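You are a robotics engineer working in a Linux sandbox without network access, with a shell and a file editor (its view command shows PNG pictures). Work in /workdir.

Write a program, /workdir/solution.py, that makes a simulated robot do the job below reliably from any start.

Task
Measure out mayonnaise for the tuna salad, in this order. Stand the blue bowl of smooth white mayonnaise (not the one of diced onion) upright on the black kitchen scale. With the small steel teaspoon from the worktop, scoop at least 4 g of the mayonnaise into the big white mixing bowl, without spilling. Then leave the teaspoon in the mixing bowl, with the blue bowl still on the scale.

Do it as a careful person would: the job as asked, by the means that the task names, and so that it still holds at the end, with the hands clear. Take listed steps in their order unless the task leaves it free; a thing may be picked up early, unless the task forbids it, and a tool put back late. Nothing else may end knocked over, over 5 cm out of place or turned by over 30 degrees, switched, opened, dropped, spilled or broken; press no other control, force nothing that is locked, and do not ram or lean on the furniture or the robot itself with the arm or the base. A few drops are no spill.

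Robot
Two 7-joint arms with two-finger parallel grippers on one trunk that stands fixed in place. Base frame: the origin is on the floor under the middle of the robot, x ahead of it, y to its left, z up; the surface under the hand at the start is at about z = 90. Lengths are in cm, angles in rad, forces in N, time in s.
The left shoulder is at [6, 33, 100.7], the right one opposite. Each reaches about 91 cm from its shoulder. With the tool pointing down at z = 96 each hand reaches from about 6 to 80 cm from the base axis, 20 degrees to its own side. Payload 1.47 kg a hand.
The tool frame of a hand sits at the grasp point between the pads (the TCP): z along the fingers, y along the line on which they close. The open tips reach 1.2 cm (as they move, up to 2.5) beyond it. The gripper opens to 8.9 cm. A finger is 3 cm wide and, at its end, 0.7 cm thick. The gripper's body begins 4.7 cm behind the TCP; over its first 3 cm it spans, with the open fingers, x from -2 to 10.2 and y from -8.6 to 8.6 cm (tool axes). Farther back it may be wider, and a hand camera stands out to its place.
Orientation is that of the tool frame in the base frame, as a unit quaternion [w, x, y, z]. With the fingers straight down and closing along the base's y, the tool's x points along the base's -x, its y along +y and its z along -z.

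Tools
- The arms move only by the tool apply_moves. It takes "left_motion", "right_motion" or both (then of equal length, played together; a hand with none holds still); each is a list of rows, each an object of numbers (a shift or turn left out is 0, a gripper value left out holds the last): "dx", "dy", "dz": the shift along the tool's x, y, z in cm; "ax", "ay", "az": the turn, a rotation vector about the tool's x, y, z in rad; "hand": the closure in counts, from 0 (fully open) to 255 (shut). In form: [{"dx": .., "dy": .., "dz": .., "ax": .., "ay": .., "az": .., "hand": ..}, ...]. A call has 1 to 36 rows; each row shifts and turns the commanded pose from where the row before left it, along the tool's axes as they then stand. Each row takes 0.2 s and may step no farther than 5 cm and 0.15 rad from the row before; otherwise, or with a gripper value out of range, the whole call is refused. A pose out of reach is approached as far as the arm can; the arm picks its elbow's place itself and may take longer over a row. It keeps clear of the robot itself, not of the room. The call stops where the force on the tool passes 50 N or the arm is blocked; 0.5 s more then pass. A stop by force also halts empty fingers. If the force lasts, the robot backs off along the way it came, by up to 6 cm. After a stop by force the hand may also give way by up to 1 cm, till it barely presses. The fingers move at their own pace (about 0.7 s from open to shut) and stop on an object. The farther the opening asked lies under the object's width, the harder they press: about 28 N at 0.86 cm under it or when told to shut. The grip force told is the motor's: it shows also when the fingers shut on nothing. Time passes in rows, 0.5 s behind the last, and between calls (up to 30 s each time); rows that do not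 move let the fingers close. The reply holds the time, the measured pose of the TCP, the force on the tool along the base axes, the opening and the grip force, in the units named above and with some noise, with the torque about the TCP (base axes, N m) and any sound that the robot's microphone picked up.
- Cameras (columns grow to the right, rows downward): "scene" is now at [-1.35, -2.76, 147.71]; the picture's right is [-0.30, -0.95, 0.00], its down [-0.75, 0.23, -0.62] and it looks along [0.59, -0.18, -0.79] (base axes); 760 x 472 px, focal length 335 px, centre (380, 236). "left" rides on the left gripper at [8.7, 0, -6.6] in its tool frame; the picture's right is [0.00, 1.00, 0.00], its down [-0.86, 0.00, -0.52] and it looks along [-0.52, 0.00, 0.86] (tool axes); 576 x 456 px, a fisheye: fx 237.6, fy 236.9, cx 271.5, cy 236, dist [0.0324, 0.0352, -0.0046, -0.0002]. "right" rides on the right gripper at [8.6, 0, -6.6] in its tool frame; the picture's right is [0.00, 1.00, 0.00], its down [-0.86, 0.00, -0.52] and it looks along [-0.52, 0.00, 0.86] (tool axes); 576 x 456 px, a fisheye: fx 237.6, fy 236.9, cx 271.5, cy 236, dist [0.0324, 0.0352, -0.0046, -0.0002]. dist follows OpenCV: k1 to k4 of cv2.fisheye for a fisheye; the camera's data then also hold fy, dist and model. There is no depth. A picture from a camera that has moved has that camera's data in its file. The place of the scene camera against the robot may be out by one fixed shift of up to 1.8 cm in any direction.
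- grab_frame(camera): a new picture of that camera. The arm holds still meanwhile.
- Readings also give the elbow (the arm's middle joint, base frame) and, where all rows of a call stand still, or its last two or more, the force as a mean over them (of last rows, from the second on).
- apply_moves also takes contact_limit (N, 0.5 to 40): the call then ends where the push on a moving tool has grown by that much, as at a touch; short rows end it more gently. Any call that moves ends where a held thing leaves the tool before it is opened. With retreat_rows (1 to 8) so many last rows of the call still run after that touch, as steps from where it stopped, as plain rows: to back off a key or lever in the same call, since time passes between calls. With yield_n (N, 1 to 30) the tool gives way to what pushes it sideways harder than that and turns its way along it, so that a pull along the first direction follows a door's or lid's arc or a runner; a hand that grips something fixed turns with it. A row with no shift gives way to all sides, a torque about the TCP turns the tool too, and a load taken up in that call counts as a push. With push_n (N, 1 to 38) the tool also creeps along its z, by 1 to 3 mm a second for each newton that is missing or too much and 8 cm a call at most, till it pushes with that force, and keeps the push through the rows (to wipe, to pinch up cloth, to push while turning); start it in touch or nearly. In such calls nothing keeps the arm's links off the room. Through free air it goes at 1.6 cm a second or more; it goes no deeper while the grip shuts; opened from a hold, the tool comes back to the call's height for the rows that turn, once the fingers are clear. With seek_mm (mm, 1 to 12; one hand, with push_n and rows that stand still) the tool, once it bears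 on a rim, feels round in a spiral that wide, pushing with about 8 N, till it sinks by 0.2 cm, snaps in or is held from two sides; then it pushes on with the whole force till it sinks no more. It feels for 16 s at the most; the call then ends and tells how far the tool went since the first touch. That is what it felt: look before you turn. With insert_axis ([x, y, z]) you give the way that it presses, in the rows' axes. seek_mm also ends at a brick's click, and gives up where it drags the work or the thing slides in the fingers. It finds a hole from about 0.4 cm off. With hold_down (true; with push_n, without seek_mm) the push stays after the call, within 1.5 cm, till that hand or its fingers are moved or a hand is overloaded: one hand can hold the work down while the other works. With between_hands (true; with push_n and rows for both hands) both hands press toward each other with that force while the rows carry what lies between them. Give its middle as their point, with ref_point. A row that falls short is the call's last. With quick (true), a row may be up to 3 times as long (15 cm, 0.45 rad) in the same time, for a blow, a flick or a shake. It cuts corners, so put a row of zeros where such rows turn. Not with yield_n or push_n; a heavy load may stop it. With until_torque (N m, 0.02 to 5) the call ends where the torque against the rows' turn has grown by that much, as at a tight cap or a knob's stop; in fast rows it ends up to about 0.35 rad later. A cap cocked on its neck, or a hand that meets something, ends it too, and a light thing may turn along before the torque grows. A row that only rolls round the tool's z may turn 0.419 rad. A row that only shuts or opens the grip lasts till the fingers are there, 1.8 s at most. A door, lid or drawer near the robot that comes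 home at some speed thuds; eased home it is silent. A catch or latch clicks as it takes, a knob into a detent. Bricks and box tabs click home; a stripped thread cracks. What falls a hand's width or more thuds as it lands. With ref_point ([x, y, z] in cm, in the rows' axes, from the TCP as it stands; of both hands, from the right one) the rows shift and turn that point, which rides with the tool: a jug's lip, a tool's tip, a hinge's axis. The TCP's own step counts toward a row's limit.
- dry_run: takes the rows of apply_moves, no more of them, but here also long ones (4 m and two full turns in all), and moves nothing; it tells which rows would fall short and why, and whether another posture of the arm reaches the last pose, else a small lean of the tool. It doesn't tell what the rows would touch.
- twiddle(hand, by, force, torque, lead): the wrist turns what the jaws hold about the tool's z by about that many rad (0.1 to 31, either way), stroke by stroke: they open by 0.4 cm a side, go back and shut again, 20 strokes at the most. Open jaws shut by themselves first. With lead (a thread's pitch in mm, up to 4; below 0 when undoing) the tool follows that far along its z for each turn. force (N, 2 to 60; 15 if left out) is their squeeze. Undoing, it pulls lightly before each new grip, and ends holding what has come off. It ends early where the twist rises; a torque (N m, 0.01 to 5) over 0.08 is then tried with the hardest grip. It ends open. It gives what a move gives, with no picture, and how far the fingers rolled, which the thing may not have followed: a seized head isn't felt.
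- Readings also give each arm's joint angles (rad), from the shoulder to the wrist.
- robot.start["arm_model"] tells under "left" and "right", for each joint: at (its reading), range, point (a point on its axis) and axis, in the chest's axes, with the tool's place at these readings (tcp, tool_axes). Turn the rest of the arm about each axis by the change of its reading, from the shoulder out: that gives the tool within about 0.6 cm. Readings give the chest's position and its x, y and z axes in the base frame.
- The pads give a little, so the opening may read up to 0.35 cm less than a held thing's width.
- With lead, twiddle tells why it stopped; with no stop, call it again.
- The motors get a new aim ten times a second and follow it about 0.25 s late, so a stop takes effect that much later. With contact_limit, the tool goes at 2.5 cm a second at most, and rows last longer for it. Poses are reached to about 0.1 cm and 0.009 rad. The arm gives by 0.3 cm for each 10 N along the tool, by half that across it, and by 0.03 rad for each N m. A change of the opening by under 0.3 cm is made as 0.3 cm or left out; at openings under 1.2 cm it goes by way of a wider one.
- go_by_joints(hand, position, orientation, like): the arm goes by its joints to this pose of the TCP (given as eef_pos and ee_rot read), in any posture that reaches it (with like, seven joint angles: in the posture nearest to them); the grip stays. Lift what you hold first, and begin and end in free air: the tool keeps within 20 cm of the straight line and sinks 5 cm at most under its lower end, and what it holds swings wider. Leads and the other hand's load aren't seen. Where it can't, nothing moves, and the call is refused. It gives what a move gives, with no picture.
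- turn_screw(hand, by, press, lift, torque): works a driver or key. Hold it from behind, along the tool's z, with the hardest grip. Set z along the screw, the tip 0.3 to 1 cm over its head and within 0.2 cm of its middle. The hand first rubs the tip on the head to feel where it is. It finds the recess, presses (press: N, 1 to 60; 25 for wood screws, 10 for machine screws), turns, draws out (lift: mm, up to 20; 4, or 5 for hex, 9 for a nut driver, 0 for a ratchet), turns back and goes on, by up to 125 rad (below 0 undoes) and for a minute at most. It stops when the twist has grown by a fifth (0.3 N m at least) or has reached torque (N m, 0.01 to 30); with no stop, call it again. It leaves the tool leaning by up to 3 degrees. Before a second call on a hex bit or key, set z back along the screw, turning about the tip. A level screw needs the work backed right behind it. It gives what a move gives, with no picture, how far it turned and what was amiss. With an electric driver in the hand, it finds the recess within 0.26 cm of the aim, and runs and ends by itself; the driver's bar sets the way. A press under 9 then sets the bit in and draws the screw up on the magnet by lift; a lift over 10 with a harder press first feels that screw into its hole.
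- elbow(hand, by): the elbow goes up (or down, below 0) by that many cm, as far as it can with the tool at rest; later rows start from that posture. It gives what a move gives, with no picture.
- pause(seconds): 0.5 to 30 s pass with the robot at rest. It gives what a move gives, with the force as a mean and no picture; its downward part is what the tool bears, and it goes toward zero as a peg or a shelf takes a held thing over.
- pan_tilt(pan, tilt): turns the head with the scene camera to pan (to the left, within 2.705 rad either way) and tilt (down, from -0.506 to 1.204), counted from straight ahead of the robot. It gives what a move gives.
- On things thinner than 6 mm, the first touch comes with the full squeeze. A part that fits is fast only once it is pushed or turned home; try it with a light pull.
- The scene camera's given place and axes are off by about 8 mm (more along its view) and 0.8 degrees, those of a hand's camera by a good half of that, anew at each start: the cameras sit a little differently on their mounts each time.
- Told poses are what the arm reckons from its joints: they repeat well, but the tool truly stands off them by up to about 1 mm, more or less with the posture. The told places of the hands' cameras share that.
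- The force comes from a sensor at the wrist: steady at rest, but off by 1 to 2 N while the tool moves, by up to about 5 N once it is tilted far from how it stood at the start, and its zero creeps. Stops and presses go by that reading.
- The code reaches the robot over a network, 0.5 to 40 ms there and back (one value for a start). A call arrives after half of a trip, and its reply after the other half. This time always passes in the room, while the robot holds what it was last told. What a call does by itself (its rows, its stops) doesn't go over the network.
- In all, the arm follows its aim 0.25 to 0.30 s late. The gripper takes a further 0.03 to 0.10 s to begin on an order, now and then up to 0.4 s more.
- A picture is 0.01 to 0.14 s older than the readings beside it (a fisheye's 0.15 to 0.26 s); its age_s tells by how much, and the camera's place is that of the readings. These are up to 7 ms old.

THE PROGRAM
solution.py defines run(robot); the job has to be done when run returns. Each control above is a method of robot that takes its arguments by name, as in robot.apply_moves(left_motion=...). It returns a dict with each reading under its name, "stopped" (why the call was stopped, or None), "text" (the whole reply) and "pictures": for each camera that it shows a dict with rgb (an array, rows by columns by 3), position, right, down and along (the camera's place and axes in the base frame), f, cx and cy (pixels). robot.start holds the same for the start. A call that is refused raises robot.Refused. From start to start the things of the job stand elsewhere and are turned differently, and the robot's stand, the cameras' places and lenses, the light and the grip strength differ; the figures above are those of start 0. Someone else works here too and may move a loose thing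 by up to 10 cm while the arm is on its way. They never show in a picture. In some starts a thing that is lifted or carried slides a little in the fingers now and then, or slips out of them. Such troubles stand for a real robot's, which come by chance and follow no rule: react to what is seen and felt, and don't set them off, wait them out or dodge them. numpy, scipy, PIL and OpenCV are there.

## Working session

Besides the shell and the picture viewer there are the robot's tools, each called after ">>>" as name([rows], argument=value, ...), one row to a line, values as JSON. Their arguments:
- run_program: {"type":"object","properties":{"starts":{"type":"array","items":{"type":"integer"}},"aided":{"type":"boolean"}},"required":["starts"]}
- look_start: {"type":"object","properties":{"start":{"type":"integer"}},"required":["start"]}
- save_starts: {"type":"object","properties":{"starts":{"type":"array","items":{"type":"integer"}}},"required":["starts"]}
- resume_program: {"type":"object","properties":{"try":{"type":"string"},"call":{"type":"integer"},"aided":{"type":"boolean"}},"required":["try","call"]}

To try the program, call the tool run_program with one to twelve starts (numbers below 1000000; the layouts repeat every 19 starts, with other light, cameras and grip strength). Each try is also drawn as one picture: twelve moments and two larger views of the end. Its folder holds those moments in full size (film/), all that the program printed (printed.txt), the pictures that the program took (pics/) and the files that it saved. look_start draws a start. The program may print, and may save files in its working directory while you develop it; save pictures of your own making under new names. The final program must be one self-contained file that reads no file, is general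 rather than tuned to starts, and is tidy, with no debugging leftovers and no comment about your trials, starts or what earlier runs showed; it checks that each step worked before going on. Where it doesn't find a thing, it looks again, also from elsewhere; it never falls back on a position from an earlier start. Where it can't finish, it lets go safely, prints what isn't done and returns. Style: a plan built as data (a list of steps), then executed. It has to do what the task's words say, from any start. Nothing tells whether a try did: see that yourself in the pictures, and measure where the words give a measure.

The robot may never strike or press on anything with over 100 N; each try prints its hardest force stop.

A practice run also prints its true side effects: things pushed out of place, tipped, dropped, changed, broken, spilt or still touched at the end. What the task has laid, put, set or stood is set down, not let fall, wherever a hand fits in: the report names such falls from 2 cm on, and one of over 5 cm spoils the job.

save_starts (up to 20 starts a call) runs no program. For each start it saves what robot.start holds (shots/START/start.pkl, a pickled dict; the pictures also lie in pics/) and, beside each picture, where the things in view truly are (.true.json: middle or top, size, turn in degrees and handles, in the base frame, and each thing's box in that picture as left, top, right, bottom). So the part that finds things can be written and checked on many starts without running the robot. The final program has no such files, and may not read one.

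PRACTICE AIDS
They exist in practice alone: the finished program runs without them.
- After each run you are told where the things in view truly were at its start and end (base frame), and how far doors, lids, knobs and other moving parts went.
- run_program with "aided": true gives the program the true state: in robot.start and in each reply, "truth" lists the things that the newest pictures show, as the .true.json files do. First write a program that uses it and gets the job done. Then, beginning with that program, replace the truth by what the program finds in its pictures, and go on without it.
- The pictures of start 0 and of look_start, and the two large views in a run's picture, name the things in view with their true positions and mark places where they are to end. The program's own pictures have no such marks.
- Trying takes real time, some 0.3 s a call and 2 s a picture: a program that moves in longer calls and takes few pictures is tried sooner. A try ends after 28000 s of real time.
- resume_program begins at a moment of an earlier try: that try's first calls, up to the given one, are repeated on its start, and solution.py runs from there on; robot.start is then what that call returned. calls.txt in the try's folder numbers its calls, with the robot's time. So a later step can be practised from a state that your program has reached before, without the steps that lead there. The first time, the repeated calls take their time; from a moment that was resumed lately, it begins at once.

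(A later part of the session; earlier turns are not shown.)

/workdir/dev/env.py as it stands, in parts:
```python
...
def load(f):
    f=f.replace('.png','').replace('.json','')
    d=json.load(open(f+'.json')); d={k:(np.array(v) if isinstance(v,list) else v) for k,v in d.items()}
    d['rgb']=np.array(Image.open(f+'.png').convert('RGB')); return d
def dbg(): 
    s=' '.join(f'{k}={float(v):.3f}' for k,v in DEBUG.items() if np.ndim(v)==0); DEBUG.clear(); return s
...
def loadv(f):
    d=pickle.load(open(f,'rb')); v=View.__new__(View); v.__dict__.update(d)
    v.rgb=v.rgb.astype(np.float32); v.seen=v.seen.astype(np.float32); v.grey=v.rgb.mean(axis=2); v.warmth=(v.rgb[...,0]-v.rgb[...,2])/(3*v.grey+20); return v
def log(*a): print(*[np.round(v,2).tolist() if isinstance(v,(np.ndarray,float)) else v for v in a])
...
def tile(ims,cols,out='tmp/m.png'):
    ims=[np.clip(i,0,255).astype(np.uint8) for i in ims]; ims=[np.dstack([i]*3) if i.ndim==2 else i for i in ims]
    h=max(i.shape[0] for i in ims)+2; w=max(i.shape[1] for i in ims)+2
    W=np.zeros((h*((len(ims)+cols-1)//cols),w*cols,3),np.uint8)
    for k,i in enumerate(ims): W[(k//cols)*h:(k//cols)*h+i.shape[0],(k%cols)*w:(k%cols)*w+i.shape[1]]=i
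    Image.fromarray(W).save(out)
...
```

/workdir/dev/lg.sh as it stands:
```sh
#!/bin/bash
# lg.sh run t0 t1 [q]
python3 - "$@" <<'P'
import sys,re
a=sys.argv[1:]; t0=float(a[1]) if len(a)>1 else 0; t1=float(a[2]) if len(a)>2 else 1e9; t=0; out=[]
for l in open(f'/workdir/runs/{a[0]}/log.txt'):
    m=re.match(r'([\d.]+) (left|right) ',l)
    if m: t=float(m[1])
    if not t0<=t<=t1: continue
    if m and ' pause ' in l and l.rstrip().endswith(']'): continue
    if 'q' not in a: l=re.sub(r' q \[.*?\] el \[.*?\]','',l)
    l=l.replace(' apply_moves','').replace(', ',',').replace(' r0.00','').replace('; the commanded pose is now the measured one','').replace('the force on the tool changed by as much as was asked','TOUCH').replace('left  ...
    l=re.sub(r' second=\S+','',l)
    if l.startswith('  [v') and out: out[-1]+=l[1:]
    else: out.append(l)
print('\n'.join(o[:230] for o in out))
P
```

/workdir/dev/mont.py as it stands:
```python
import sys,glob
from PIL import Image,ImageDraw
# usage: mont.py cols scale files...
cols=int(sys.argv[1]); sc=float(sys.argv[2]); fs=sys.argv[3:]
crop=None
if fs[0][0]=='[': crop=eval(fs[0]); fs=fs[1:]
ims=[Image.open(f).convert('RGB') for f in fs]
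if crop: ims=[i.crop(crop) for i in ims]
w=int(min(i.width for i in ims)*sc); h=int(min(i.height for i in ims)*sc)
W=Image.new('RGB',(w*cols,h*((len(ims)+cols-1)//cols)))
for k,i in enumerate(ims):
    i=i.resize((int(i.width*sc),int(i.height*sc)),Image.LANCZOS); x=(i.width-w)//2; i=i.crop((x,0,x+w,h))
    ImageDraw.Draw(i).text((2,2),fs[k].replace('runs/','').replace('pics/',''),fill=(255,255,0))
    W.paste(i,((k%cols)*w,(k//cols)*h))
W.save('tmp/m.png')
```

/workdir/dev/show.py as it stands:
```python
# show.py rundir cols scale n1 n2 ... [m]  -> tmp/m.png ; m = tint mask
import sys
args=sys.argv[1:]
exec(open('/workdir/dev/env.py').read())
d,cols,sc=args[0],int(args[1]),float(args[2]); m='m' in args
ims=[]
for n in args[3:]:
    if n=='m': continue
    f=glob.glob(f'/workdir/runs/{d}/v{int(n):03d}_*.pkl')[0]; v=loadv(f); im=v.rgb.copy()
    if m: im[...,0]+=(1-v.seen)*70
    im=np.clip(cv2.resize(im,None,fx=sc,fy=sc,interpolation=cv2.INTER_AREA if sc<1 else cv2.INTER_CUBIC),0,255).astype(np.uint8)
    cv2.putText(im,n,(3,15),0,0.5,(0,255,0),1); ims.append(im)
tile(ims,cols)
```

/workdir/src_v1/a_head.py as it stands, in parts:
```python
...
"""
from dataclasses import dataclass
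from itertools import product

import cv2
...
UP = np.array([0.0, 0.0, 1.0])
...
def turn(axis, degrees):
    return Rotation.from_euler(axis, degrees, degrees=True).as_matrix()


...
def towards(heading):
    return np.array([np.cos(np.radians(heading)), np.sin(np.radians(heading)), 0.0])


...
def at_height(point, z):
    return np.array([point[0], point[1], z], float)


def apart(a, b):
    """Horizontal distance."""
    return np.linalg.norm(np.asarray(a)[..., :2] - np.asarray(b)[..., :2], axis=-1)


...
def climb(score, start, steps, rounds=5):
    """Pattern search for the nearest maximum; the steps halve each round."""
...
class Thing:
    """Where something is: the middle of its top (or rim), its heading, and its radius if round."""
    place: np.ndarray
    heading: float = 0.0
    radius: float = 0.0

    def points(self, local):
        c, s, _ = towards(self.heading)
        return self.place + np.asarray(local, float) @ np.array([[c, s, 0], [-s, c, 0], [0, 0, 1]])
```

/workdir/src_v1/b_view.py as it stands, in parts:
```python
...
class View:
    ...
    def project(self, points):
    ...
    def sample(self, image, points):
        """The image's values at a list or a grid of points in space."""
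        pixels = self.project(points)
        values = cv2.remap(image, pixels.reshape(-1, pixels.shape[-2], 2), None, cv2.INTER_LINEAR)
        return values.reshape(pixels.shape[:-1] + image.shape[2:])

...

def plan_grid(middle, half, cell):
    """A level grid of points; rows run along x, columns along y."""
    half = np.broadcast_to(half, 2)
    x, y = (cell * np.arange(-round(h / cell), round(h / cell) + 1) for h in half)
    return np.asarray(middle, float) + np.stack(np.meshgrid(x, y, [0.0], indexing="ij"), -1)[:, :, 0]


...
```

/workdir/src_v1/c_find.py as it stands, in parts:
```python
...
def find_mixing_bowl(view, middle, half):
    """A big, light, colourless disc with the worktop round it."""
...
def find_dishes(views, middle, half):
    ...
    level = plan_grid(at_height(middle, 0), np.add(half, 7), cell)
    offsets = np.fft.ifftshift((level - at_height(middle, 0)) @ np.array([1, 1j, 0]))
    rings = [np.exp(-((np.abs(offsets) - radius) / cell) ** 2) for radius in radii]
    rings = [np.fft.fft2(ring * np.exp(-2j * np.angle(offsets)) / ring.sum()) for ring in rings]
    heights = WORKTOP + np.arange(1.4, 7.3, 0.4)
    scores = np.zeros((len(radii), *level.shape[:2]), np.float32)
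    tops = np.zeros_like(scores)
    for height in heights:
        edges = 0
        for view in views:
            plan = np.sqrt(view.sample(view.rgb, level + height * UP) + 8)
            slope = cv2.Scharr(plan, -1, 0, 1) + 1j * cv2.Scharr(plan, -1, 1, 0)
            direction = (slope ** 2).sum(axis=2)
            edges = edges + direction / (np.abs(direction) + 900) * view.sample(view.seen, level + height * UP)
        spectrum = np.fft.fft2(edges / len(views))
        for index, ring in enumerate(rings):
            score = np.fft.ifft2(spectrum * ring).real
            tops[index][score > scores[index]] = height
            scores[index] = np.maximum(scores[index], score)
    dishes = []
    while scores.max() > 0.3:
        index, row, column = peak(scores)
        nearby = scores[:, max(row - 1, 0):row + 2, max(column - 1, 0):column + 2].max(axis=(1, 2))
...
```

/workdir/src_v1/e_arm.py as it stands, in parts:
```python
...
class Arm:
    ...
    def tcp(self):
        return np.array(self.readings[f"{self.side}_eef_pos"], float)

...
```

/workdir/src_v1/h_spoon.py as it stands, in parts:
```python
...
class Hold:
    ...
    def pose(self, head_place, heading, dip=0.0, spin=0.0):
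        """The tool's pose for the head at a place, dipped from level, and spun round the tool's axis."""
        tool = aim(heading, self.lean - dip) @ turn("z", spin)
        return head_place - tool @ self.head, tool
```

View /workdir/tmp/m.png

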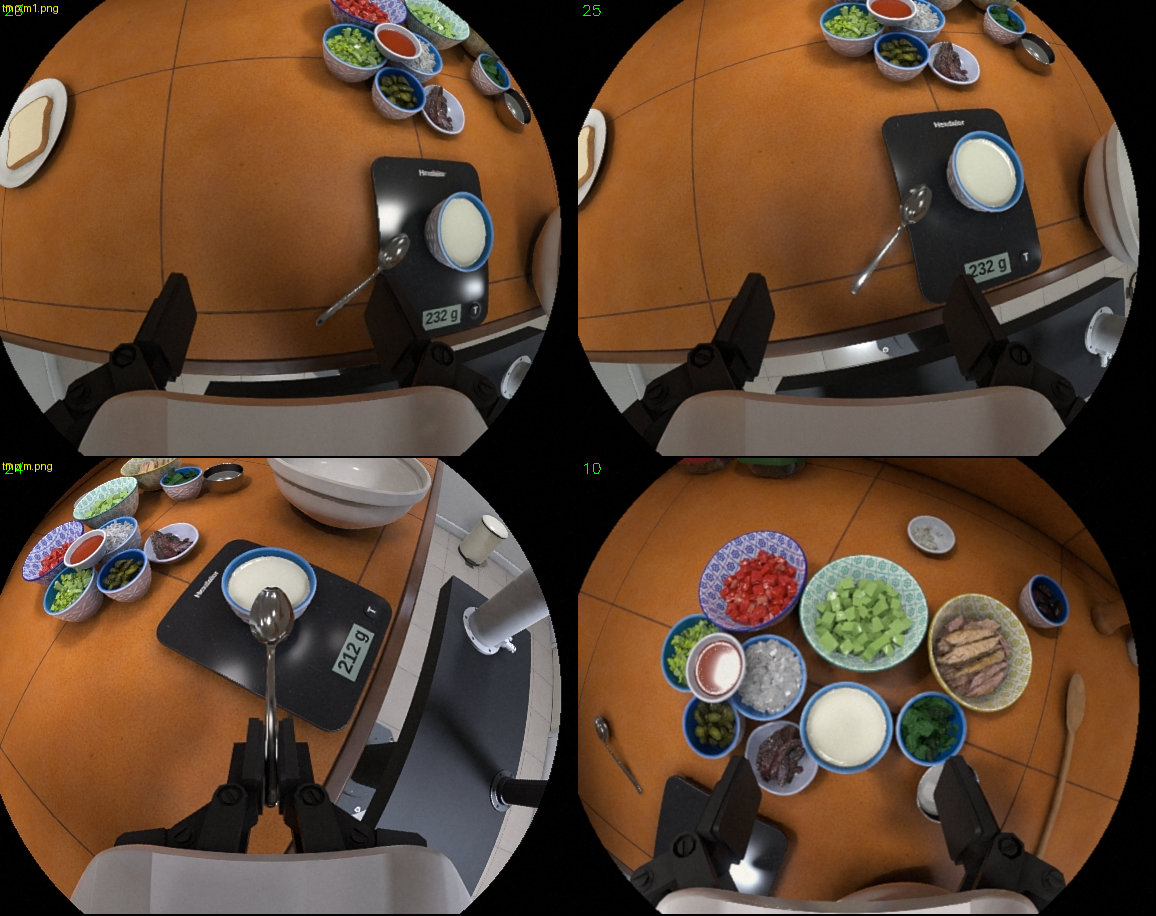

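```bash
cd /workdir; cat > dev/inhand.py <<'E'
import sys
args=sys.argv[1:]
exec(open('/workdir/dev/env.py').read())
ims=[]
for d in args:
    for f in sorted(glob.glob(f'/workdir/runs/{d}/v*_left.pkl')):
        v=loadv(f)
        if 0.3<v.opening<1.2:
            im=np.ascontiguousarray(v.rgb[110:380,232:312]).astype(np.uint8); im=cv2.resize(im,None,fx=1.3,fy=1.3)
            cv2.putText(im,d.split('start')[1]+':'+f[-12:-9],(3,12),0,0.4,(0,255,0),1); im[35,::4]=(0,255,0); ims.append(im)
tile(ims,13)
E
python3 dev/inhand.py 011_start5 011_start6 011_start0; dev/lg.sh 011_start6 95 250 | grep -v dish | cut -c1-130
```

```text
96.8 right go_by_joints [25.08,-49.95,120.0] F [-0.4,0.3,0.2] w 8.88
100.1 R[41.12,-23.29,111.59] F [0.5,0.3,0.2] w 8.88 [v019_right]
spot mixing bowl <[44.35,-22.25,100.0] h0.0 r10.90> score=0.780 edge=2.727
103.3 R[36.51,3.38,105.62] F [1.5,0.1,0.7] w 8.88 [v020_right]
spot scale <[38.55,5.95,91.8] h0.0> score=0.473 edge=1.120
105.1 R[36.53,3.33,105.64] F [1.4,0.3,0.3] w 8.88
106.2 R[38.38,-0.56,105.66] F [0.9,0.4,0.2] w 8.88 [v021_right]
spot blue bowl <[40.77,1.76,96.5] h0.0 r4.15> score=0.199 grain=0.004 bright=226.328 blue=0.227 edge=0.111
108.6 R[39.96,-10.94,105.58] F [0.9,0.2,0.4] w 8.88 [v022_right]
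111.5 R[28.1,0.84,105.62] F [1.5,0.4,0.7] w 8.88 [v023_right]
heading 44.99 0.0
115.7 R[39.97,0.99,100.77] F [0.7,0.4,0.3] w 8.88 [v024_right]
spot blue bowl <[40.85,1.76,96.5] h0.0 r4.15> score=0.154 grain=0.009 bright=194.772 blue=0.215 edge=0.117
119.5 R[41.0,1.85,96.29] F [0.6,0.4,0.4] w 8.88 [v025_right]
spot blue bowl <[40.7,1.86,96.5] h0.0 r4.15> score=0.098 grain=0.013 bright=169.707 blue=0.168 edge=0.082
121.6 R[40.99,1.86,96.33] F [1.0,0.0,1.1] w 8.29
122.5 R[40.84,1.68,96.92] F [0.8,0.9,-1.6] w 8.29
way [[-0.1,-0.2,0.7],[-0.2,0.2,0.7],[-0.2,0.5,0.7],[-0.2,0.9,0.7],[-0.2,1.2,0.7],[-0.2,1.7,0.7],[-0.3,2.2,0.7],[-0.3,2.7,0.7],[-0.
127.6 R[40.58,5.99,97.09] F [1.2,0.5,-1.8] w 8.29 [v026_right]
spot scale <[38.75,5.95,91.8] h0.4> score=0.573 edge=1.502
130.5 R[40.52,6.0,96.36] F [1.2,0.5,-1.8] w 8.29 stopped in row 6 (right hand): TOUCH; the commanded pose now lies on the row's li
131.4 R[40.53,6.01,96.37] F [1.3,0.3,0.4] w 8.88
133.1 R[38.82,4.22,101.68] F [1.0,0.6,0.3] w 8.88
134.0 R[38.78,4.21,104.95] F [0.9,0.7,0.0] w 8.88
135.0 R[36.62,3.4,105.61] F [1.6,0.8,0.4] w 8.88 [v027_right]
spot scale <[38.55,6.2,91.8] h0.0> score=0.629 edge=1.256
spot blue bowl <[40.28,5.95,96.5] h0.0 r4.15> score=0.172 grain=0.004 bright=198.891 blue=0.224 edge=0.090
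weight 212 best3=0.971 gap3=0.251
137.6 R[36.59,3.4,113.03] F [1.3,0.8,0.3] w 8.88
140.0 right go_by_joints [25.13,-49.93,119.96] F [-0.1,0.2,0.4] w 8.88
140.7 L[27.99,48.01,120.0] F [0.1,-0.3,-0.3] w 8.88
142.8 L[28.98,28.7,105.56] F [0.0,-0.2,-0.3] w 8.88 [v028_left]
spot teaspoon <[31.95,27.49,90.8] h-137.2> score=0.274
turn spoon (-1.5,0,0) <[50.45,25.49,90.8] h-34.6>
146.6 L[28.99,28.72,105.59] F [0.0,-0.3,-0.3] w 2.59
151.1 L[33.14,28.44,96.11] F [-0.2,-0.3,-0.2] w 2.59 [v029_left]
spot teaspoon <[31.94,27.38,90.8] h-138.4> score=0.258
155.1 L[33.02,28.43,92.54] F [-0.2,-0.3,-0.1] w 2.59 [v030_left]
spot teaspoon <[32.04,27.51,90.8] h-138.0> score=0.291
157.8 L[33.01,28.43,92.55] F [-0.3,-0.3,-0.2] w 0.78
164.1 L[49.2,26.34,93.73] F [0.1,-0.5,-0.7] w 0.78
165.4 L[49.19,26.3,92.57] F [-0.1,-0.3,-0.3] w 0.78
166.3 L[49.19,26.3,92.57] F [-0.1,-0.4,-0.3] w 2.63
167.9 L[49.2,26.34,96.56] F [0.0,-0.8,-0.5] w 2.63
169.2 L[49.19,26.34,105.06] F [0.0,-0.5,-0.8] w 2.63
171.1 L[45.88,26.84,105.58] F [0.2,-0.5,-0.2] w 2.63 [v031_left]
spot teaspoon <[50.45,25.66,90.8] h-34.1> score=0.422
174.1 L[45.89,26.84,105.6] F [0.3,-0.7,-0.5] w 2.63
176.1 L[46.63,28.32,96.38] F [0.2,-0.7,-0.1] w 2.63 [v032_left]
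spot teaspoon <[50.51,25.56,90.8] h-34.1> score=0.480
179.8 L[46.63,28.28,92.94] F [0.2,-0.5,-0.1] w 2.63 [v033_left]
spot teaspoon <[50.5,25.54,90.8] h-34.1> score=0.423
182.7 L[46.61,28.26,92.95] F [0.3,-0.4,-0.2] w 0.85
head [4.88,0.0,8.34] [v034_left]
185.5 L[46.64,28.22,101.49] F [0.2,-0.5,-0.6] w 0.85
187.2 L[32.59,19.27,101.39] F [0.5,-0.6,-0.6] w 0.85 [v035_left]
spot blue bowl <[40.28,6.25,96.5] h0.0 r4.15> score=0.075 grain=0.022 bright=178.418 blue=0.160 edge=0.111
189.3 L[35.56,14.35,100.76] F [0.2,-0.1,-0.3] w 0.85 [v036_left]
spot scale <[38.65,6.6,91.8] h-0.4> score=0.595 edge=1.258
weight 212 best3=0.986 gap3=0.301
194.1 L[37.84,10.3,108.49] F [-0.5,-0.6,-0.8] w 0.85
201.0 L[35.93,14.06,100.83] F [0.3,-0.4,-0.5] w 0.85
203.7 L[35.55,14.32,100.7] F [0.2,-0.2,-0.2] w 0.85 [v037_left]
spot scale <[38.65,6.55,91.8] h0.0> score=0.569 edge=1.271
weight 202 best3=0.963 gap3=0.176
tipping 2.5 0 1
210.3 L[37.6,-12.51,104.99] F [0.2,-0.1,-0.4] w 0.85 [v038_left]
spot mixing bowl <[44.4,-22.2,100.0] h0.0 r10.90> score=0.810 edge=2.696
217.4 L[40.72,-17.24,107.1] F [-0.2,-1.1,-0.4] w 0.85
223.8 L[40.81,-17.15,107.17] F [0.1,-0.6,-0.3] w 0.85
226.8 L[40.86,-17.15,107.14] F [0.1,-0.6,-0.5] w 0.85 [v039_left]
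233.7 L[37.63,-12.55,104.85] F [0.2,-0.4,-0.5] w 0.81 [v040_left] [v041_left]
spot mixing bowl <[44.4,-22.2,100.0] h0.0 r10.90> score=0.813 edge=2.690
237.7 L[41.54,-18.08,100.11] F [0.0,-0.3,-0.4] w 0.81
239.6 L[41.5,-18.08,98.11] F [-0.1,0.1,0.4] w 0.81
240.5 L[41.5,-18.08,98.11] F [0.0,-0.3,0.0] w 2.63
241.8 L[40.71,-16.92,101.86] F [-0.1,-0.4,-0.5] w 2.63 [v042_left]
244.4 L[40.78,-16.9,112.95] F [0.1,-0.5,-0.6] w 2.63
247.1 left go_by_joints [27.98,47.99,119.94] F [-0.3,-0.4,-0.6] w 2.63
```

View /workdir/tmp/m.png

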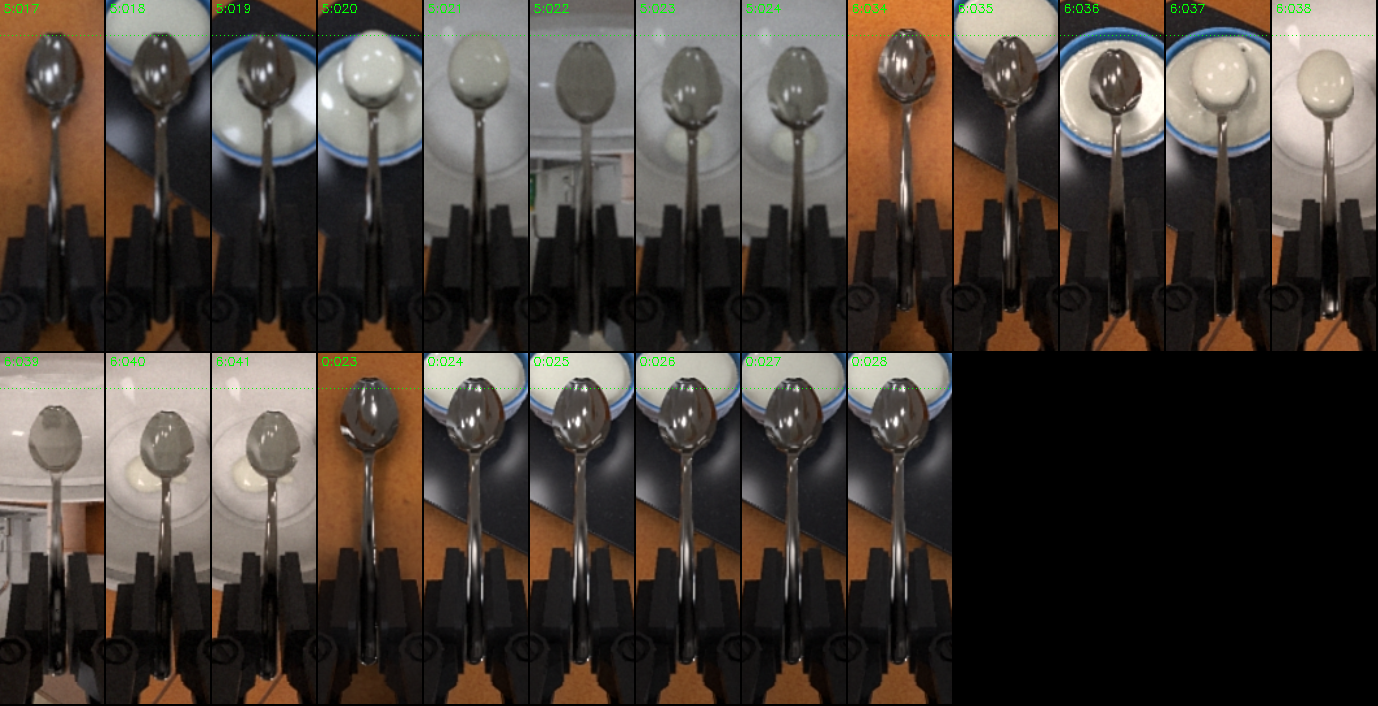

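```bash
cd /workdir && dev/lg.sh 011_start6 49 96 | grep -v dish | cut -c1-230; python3 dev/show.py 011_start6 3 0.75 11 15 16 17 18 10
```

```text
  [v009_right]
spot mixing bowl <[44.3,-22.25,100.0] h0.0 r10.90> score=0.784 edge=2.720
51.3 R[36.42,3.55,105.43] F [1.3,0.4,0.4] w 6.7 [v010_right]
spot scale <[38.6,6.2,91.8] h-0.4> score=0.637 edge=1.261
53.5 R[36.46,3.47,105.44] F [1.4,0.6,0.2] w 8.88
55.6 R[61.75,-5.03,105.67] F [0.7,-0.1,0.3] w 8.88 [v011_right]
spot blue bowl <[63.33,-4.53,94.7] h0.0 r4.15> score=0.178 grain=0.003 bright=243.669 blue=0.188 edge=0.134
58.2 R[58.46,-16.43,105.66] F [0.4,0.3,0.0] w 8.88 [v012_right]
60.9 R[50.82,-1.25,105.6] F [0.8,0.3,-0.1] w 8.88 [v013_right]
heading 66.42 0.07
65.7 R[62.96,-5.43,99.02] F [1.7,0.3,0.4] w 8.88 [v014_right]
spot blue bowl <[63.25,-4.42,94.7] h0.0 r4.15> score=0.152 grain=0.004 bright=214.177 blue=0.184 edge=0.126
69.5 R[63.28,-4.34,94.36] F [1.3,0.8,0.4] w 8.88 [v015_right]
spot blue bowl <[63.38,-4.55,94.7] h0.0 r4.15> score=0.105 grain=0.008 bright=215.097 blue=0.132 edge=0.105
71.4 R[63.3,-4.37,94.47] F [1.7,-0.3,1.1] w 8.29
72.9 R[63.0,-4.93,96.89] F [1.1,0.6,-1.7] w 8.29
way [[-0.3,-0.6,2.5],[-2.2,-1.1,2.5],[-4.1,-1.7,2.5],[-6.0,-2.2,2.5],[-7.9,-2.8,2.5],[-10.4,-0.5,2.5],[-12.9,1.7,2.5],[-15.4,4.0,2.5],[-17.9,6.2,2.5],[-20.5,8.5,2.5],[-23.0,10.7,2.5]]
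78.2 R[40.35,6.36,97.06] F [1.6,0.2,-1.6] w 8.21 [v016_right]
spot scale <[41.15,3.45,91.8] h-90.4> score=0.517 edge=1.470
way [[-23.0,10.8,2.5],[-22.9,10.4,2.5],[-22.8,10.0,2.5],[-22.8,9.6,2.5],[-22.7,9.3,2.5],[-22.6,8.7,2.5],[-22.6,8.2,2.5],[-22.5,7.7,2.5],[-22.4,7.2,2.5],[-22.3,6.7,2.5],[-22.2,6.2,2.5]]
84.5 R[40.97,1.81,96.93] F [1.1,0.7,-1.6] w 8.21 [v017_right]
spot scale <[41.15,3.35,91.8] h-90.4> score=0.418 edge=1.213
87.1 R[41.02,1.79,96.58] F [1.5,0.7,-1.8] w 8.21 stopped in row 5 (right hand): TOUCH; the commanded pose now lies on the row's line,as far along as the tool got
88.0 R[41.03,1.79,96.6] F [1.3,0.7,0.1] w 8.88
89.5 R[40.01,-0.55,101.91] F [1.8,0.3,0.0] w 8.88
90.4 R[40.04,-0.45,104.97] F [1.1,0.3,0.5] w 8.88
91.7 R[38.79,0.86,105.58] F [1.2,0.3,0.4] w 8.88 [v018_right]
spot scale <[38.75,5.95,91.8] h0.4> score=0.416 edge=1.170
spot blue bowl <[40.77,1.76,96.5] h0.0 r4.15> score=0.171 grain=0.004 bright=199.039 blue=0.222 edge=0.113
weight None best3=0.317 gap3=0.025 best2=0.080 gap2=0.020
94.4 R[38.83,0.86,113.03] F [1.1,0.8,0.0] w 8.88
```

View /workdir/tmp/m.png

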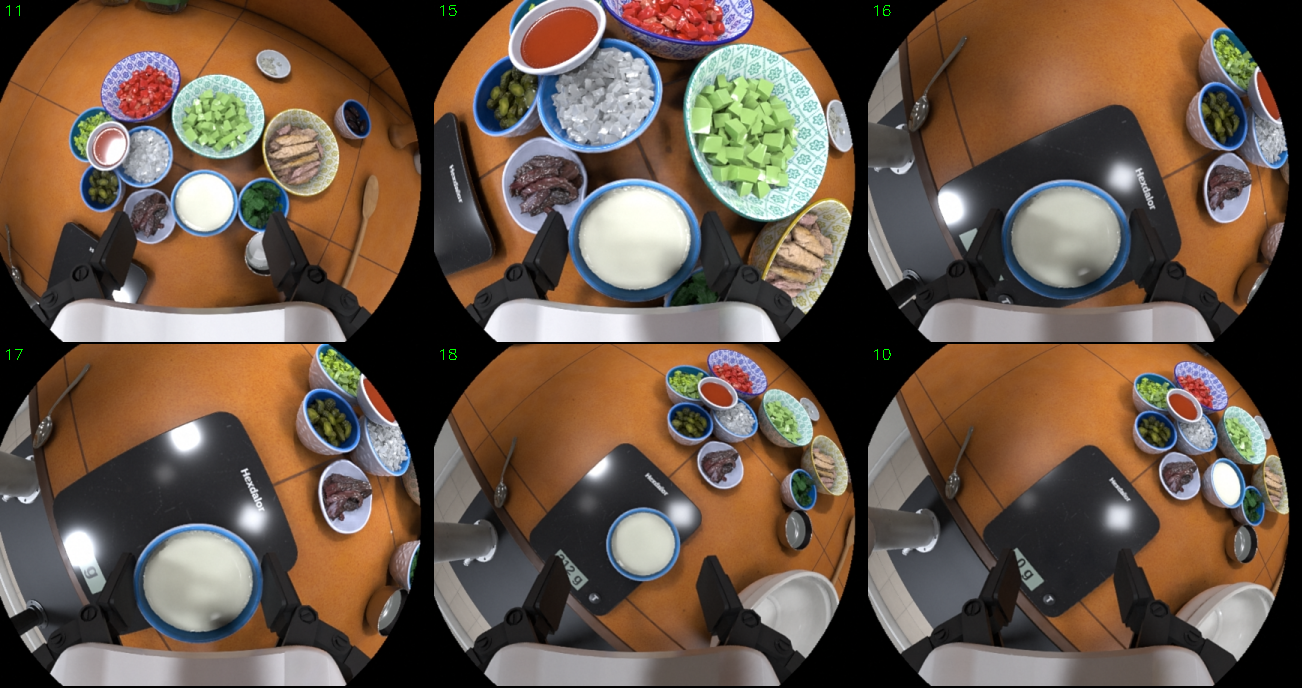

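```bash
cd /workdir; cat > tmp/shape.py <<'E'
exec(open('dev/env.py').read())
import re
# gather views with flat spoon & its found pose
items=[]
for d in ['010_start11','011_start0','011_start1','011_start3','011_start4','011_start5','011_start6']:
    L=open(f'runs/{d}/log.txt').read()
    for m in re.finditer(r'\[(v\d+_left)\]\nspot teaspoon <\[([-\d.]+), ([-\d.]+), ([-\d.]+)\] h([-\d.]+) r0.00> score=([\d.]+)',L):
        if float(m[6])>0.31: items.append((d,m[1],np.array([float(m[2]),float(m[3]),90.8]),float(m[5])))
ims=[]
for d,n,p,h in items:
    v=loadv(f'runs/{d}/{n}.pkl'); t=Thing(p,h)
    if v.position[2]<103 and len(ims)<8:
        g=t.points(plan_grid(np.zeros(3),(7.5,1.8),0.025)).transpose(1,0,2)
        im=v.sample(v.rgb,np.ascontiguousarray(g)); im[::40,::4]=(0,255,0); im[::4,20::40]=(0,255,0)
        ims.append(im); print(d,n,((v.position-p)@turn('z',h)).round(1))
tile(ims,2)
pickle.dump(items,open('tmp/items.pkl','wb')); print(len(items))
E
python3 tmp/shape.py
```

```text
010_start11 v011_left [ 7.5 -0.2 11.8]
010_start11 v012_left [ 7.5 -0.2  8.3]
011_start0 v018_left [ 6.9  0.  12.1]
011_start0 v019_left [ 7.  -0.1  8.6]
011_start3 v012_left [ 7.6 -0.3  8.8]
011_start4 v011_left [ 7.5 -0.2 12. ]
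011_start4 v012_left [ 7.3 -0.1  8.4]
011_start5 v012_left [-10.1  -0.1  11.9]
38
```

View /workdir/tmp/m.png

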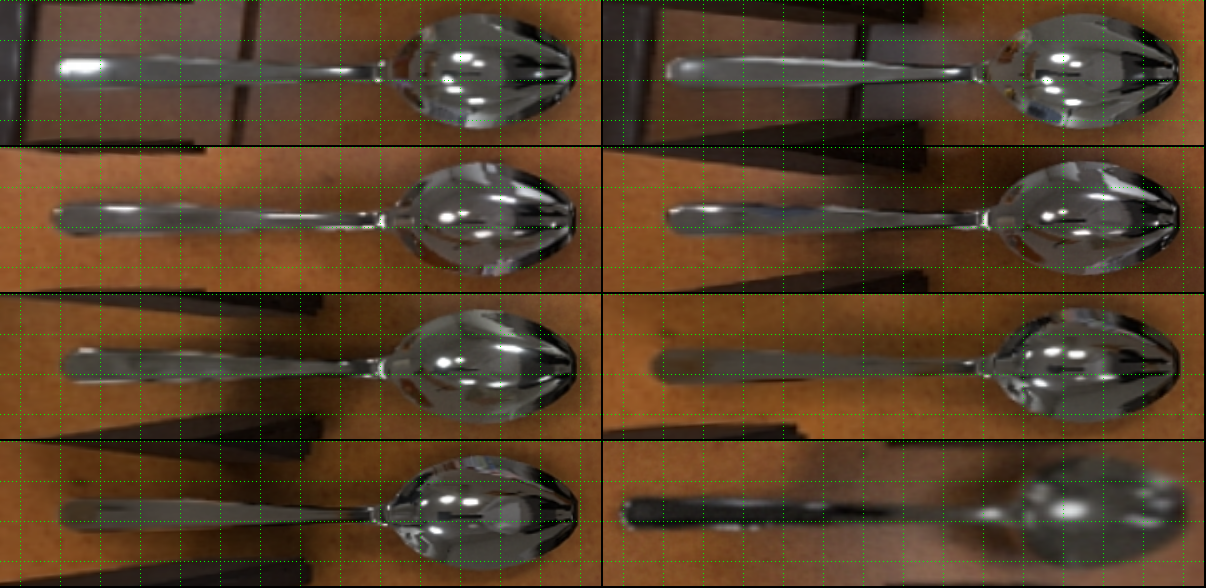

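```bash
cd /workdir && python3 - <<'E'
p='src/a_head.py'; s=open(p).read()
s=s.replace("from dataclasses import dataclass\n","from dataclasses import dataclass\nfrom functools import cached_property\n")
s=s.replace('''    """Where something is: the middle of its top (or rim), its heading, and its radius if round."""
    place: np.ndarray
    heading: float = 0.0
    radius: float = 0.0

    def points(self, local):
        c, s, _ = towards(self.heading)
        return self.place + np.asarray(local, float) @ np.array([[c, s, 0], [-s, c, 0], [0, 0, 1]])
''','''    """Where something is: the middle of its top (or rim), which way it points, and its radius if round."""
    place: np.ndarray
    heading: float = 0.0
    pitch: float = 0.0
    radius: float = 0.0

    def points(self, local):
        (c, s, _), (run, rise, _) = towards(self.heading), towards(self.pitch)
        axes = np.array([[c * run, s * run, rise], [-s, c, 0], [-c * rise, -s * rise, run]])
        return self.place + np.asarray(local, float) @ axes
''')
open(p,'w').write(s)
p='src/b_view.py'; s=open(p).read()
s=s.replace('''

def plan_grid(''','''
    @cached_property
    def edges(self):
        field = edge_field(self.rgb)
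        return np.dstack([field.real, field.imag]) * self.seen[..., None]

    def follows(self, points, ahead):
        """How well the picture's edges run along an outline, from -1 to 1 for each of its points.

        `ahead` holds for each point one a little farther along the outline.
        """
        step = self.project(ahead) - self.project(points)
        doubled = 2 * np.arctan2(step[..., 1], step[..., 0])
        edges = self.sample(self.edges, points)
        return edges[..., 0] * np.cos(doubled) - edges[..., 1] * np.sin(doubled)


def edge_field(rgb):
    """Edges as complex numbers: the size grows to 1 with the contrast, the angle is twice that of the normal."""
    light = np.sqrt(rgb + 8)
    squared = ((cv2.Scharr(light, -1, 0, 1) + 1j * cv2.Scharr(light, -1, 1, 0)) ** 2).sum(axis=2)
    return (squared / (np.abs(squared) + 900)).astype(np.complex64)


def plan_grid(''',1)
open(p,'w').write(s)
p='src/c_find.py'; s=open(p).read()
s=s.replace('''        edges = 0
        for view in views:
            plan = np.sqrt(view.sample(view.rgb, level + height * UP) + 8)
            slope = cv2.Scharr(plan, -1, 0, 1) + 1j * cv2.Scharr(plan, -1, 1, 0)
            direction = (slope ** 2).sum(axis=2)
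            edges = edges + direction / (np.abs(direction) + 900) * view.sample(view.seen, level + height * UP)
''','''        grid = level + height * UP
        edges = sum(edge_field(view.sample(view.rgb, grid)) * view.sample(view.seen, grid) for view in views)
''')
open(p,'w').write(s)
E
cat > tmp/shape2.py <<'E'
exec(open('dev/env.py').read())
from scipy.optimize import minimize
items=pickle.load(open('tmp/items.pkl','rb'))
# group views of the same lying pose
groups=[]
for d,n,p,h in items:
    v=loadv(f'runs/{d}/{n}.pkl')
    if groups and groups[-1][0]==d and apart(groups[-1][1],p)<0.6 and abs(groups[-1][1][2]-h)<3: groups[-1][2].append(v)
    else: groups.append([d,np.array([p[0],p[1],h]),[v]])
groups=[g for g in groups if len(g[2])>1]
def outline(P):
    hx,hy,zc,zs,z0,z1,z2,z3,w0,w1,w2,end=P
    a=np.linspace(-2.6,2.6,40); f=lambda a:np.stack([4.6+hx*np.cos(a),hy*np.sin(a),zc+zs*np.cos(a)],-1)
    x=np.linspace(-6.4,1.7,24); g=lambda x,s:np.stack([x,s*np.interp(x,(-5.5,-2,1.7),(w0,w1,w2)),np.interp(x,(-6.9,-3,0,2),(z0,z1,z2,z3))],-1)
    y=np.linspace(-.2,.2,3); e=lambda y:np.stack([y*0+end,y,y*0+z0],-1)
    return np.vstack([f(a),g(x,1),g(x,-1),e(y)]),np.vstack([f(a+.03),g(x+.05,1),g(x+.05,-1),e(y+.05)])
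P=np.array([2.3,1.42,.1,0,-.5,0,.4,.2,.39,.3,.2,-6.9])
def sc(g,pose,o):
    t=Thing(at_height(pose,90.8),pose[2]); return np.mean([v.follows(t.points(o[0]),t.points(o[1])).mean() for v in g[2]])
for it in range(4):
    o=outline(P)
    for g in groups: g[1],_=climb(lambda p:sc(g,p,o),g[1],[.1,.1,1],3)
    r=minimize(lambda P:-np.mean([sc(g,g[1],outline(P)) for g in groups]),P,method='Nelder-Mead',options=dict(maxfev=700,initial_simplex=np.vstack([P,P+0.08*np.eye(12)]))); P=r.x; print(P.round(2),-r.fun)
o=outline(P)
for g in groups:
    t=Thing(at_height(g[1],90.8),g[1][2]); print(g[0],g[1].round(2),[round(float(v.follows(t.points(o[0]),t.points(o[1])).mean()),2) for v in g[2]])
E
python3 tmp/shape2.py
```

```text
[ 2.28  1.39  0.14 -0.05 -0.57  0.08  0.5   0.28  0.39  0.29  0.14 -6.93] 0.4784453213214874
[ 2.28  1.39  0.14 -0.05 -0.58  0.1   0.44  0.32  0.4   0.29  0.14 -6.94] 0.4797236919403076
[ 2.28  1.39  0.15 -0.05 -0.59  0.1   0.47  0.31  0.4   0.28  0.14 -6.95] 0.4805833399295807
[ 2.28  1.39  0.15 -0.05 -0.59  0.11  0.48  0.32  0.4   0.28  0.14 -6.95] 0.4808158576488495
010_start11 [40.12 21.97 -7.05] [0.45, 0.4, 0.56]
010_start11 [ 50.22  24.32 -36.  ] [0.44, 0.56, 0.49]
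011_start0 [51.16 20.69 61.95] [0.4, 0.45, 0.56]
011_start0 [50.9  21.59 32.35] [0.47, 0.57, 0.47]
011_start1 [ 45.18  30.39 -66.8 ] [0.5, 0.34, 0.39]
011_start3 [52.94 23.65 47.9 ] [0.4, 0.44, 0.51]
011_start3 [ 53.29  25.44 -34.1 ] [0.4, 0.51, 0.49]
011_start4 [  55.43   24.04 -137.6 ] [0.44, 0.48, 0.58]
011_start4 [ 55.42  24.35 -34.35] [0.56, 0.56, 0.53]
011_start5 [ 56.66  23.74 170.65] [0.42, 0.37, 0.44, 0.49]
011_start5 [ 56.66  24.26 -54.7 ] [0.41, 0.55, 0.41]
011_start6 [ 50.53  25.53 -34.35] [0.55, 0.62, 0.53]
```

```bash
cd /workdir; cat > tmp/a.py <<'E'
exec(open('dev/env.py').read())
for n in range(1,11):
    v=loadv(f'runs/011_start6/v{n:03d}_right.pkl'); t=find_mixing_bowl(v,np.array([44,-19,90.]),12); print(n,v.tcp.round(0),t and t.place.round(1),dbg())
ims=[]
for d,a,b,c in (('010_start11',20,22,(45.8,-18.05)),('011_start5',21,23,(45.3,-28.4)),('011_start6',38,40,(44.4,-22.2))):
    g=plan_grid(np.array([*c,91.6]),7,0.06); W=[]
    for n in (a,b):
        v=loadv(f'runs/{d}/v{n:03d}_left.pkl'); p=v.sample(v.rgb,g); ims.append(p)
        p=cv2.GaussianBlur(p,(0,0),4); y=((p[...,0]+p[...,1])/2-p[...,2])/p.mean(2); W.append(y-np.median(y))
    ims+=[128+W[0]*1500,128+W[1]*1500]
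tile(ims,4)
E
python3 tmp/a.py; ls runs/011_start6/film; dev/lg.sh 011_start6 10 30 | grep -v dish | cut -c1-100
```

```text
1 [ 40. -17. 112.] [ 43.4 -16.2 100. ] score=0.602 second=0.111 edge=2.297
2 [ 38.   4. 106.] None 
3 [ 62.  -5. 106.] None 
4 [ 60. -15. 106.] None 
5 [ 52.  -0. 106.] None 
6 [64. -4. 99.] None 
7 [64. -3. 94.] None 
8 [ 40. -18. 111.] [ 44.3 -22.2 100. ] score=0.858 second=0.091 edge=2.782
9 [ 41. -23. 112.] [ 44.3 -22.2 100. ] score=0.789 second=0.093 edge=2.720
10 [ 36.   3. 105.] None 
00_0s.png
01_17s.png
02_34s.png
03_48s.png
04_66s.png
05_84s.png
06_110s.png
07_130s.png
08_155s.png
09_184s.png
10_217s.png
11_247s.png
16.6 R[40.46,-17.36,111.6] F [0.2,0.3,-0.1] w 8.88 [v001_right]
spot mixing bowl <[43.45,-16.25,100.0] h0.0 r10.90> score=0.601 edge=2.297
19.6 R[37.54,3.63,105.64] F [1.2,0.2,0.2] w 8.88 [v002_right]
spot scale <[38.7,6.15,91.8] h0.4> score=0.616 edge=1.301
21.4 R[37.54,3.63,105.64] F [1.3,0.5,0.2] w 8.88
23.6 R[62.42,-4.57,105.73] F [0.4,0.2,-0.1] w 8.88 [v003_right]
spot blue bowl <[64.43,-3.4,94.7] h0.0 r4.15> score=0.161 grain=0.004 bright=234.074 blue=0.179 edge
25.9 R[59.63,-15.42,105.59] F [0.3,0.0,0.2] w 8.88 [v004_right]
28.7 R[51.91,-0.06,105.62] F [0.7,0.6,0.0] w 8.88 [v005_right]
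heading 46.87 0.48
```

View /workdir/tmp/m.png

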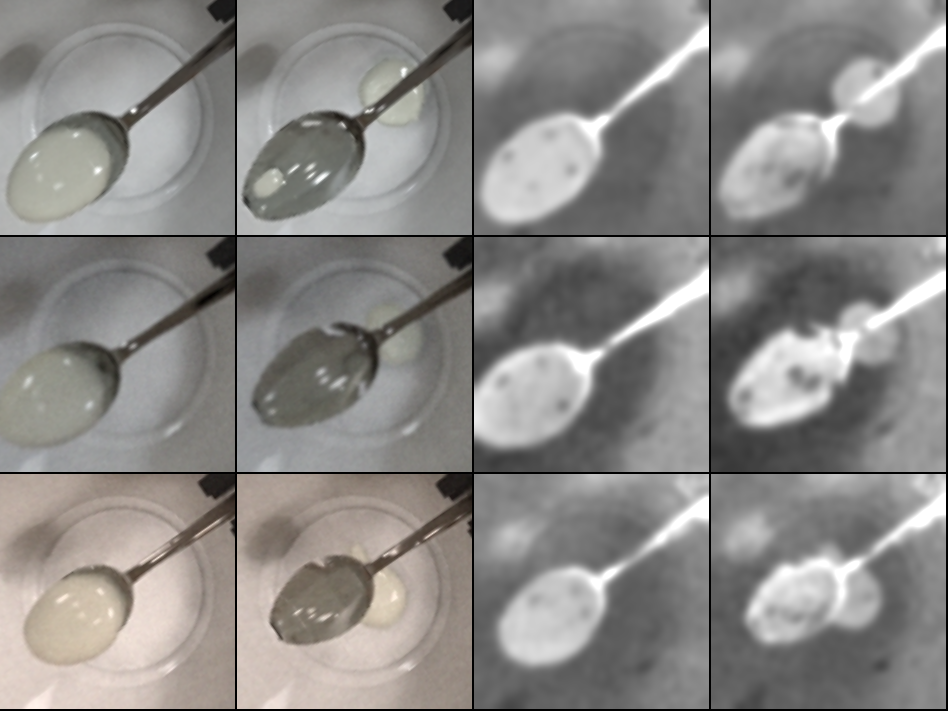

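```bash
cd /workdir && python3 dev/show.py 011_start6 3 0.6 2 4 5; cp tmp/m.png tmp/m1.png; python3 dev/mont.py 3 1.1 "[280,130,600,330]" runs/011_start6/film/0[123]*.png;  python3 dev/mont.py 1 1 tmp/m1.png tmp/m.png
```

```text
(no output)
```

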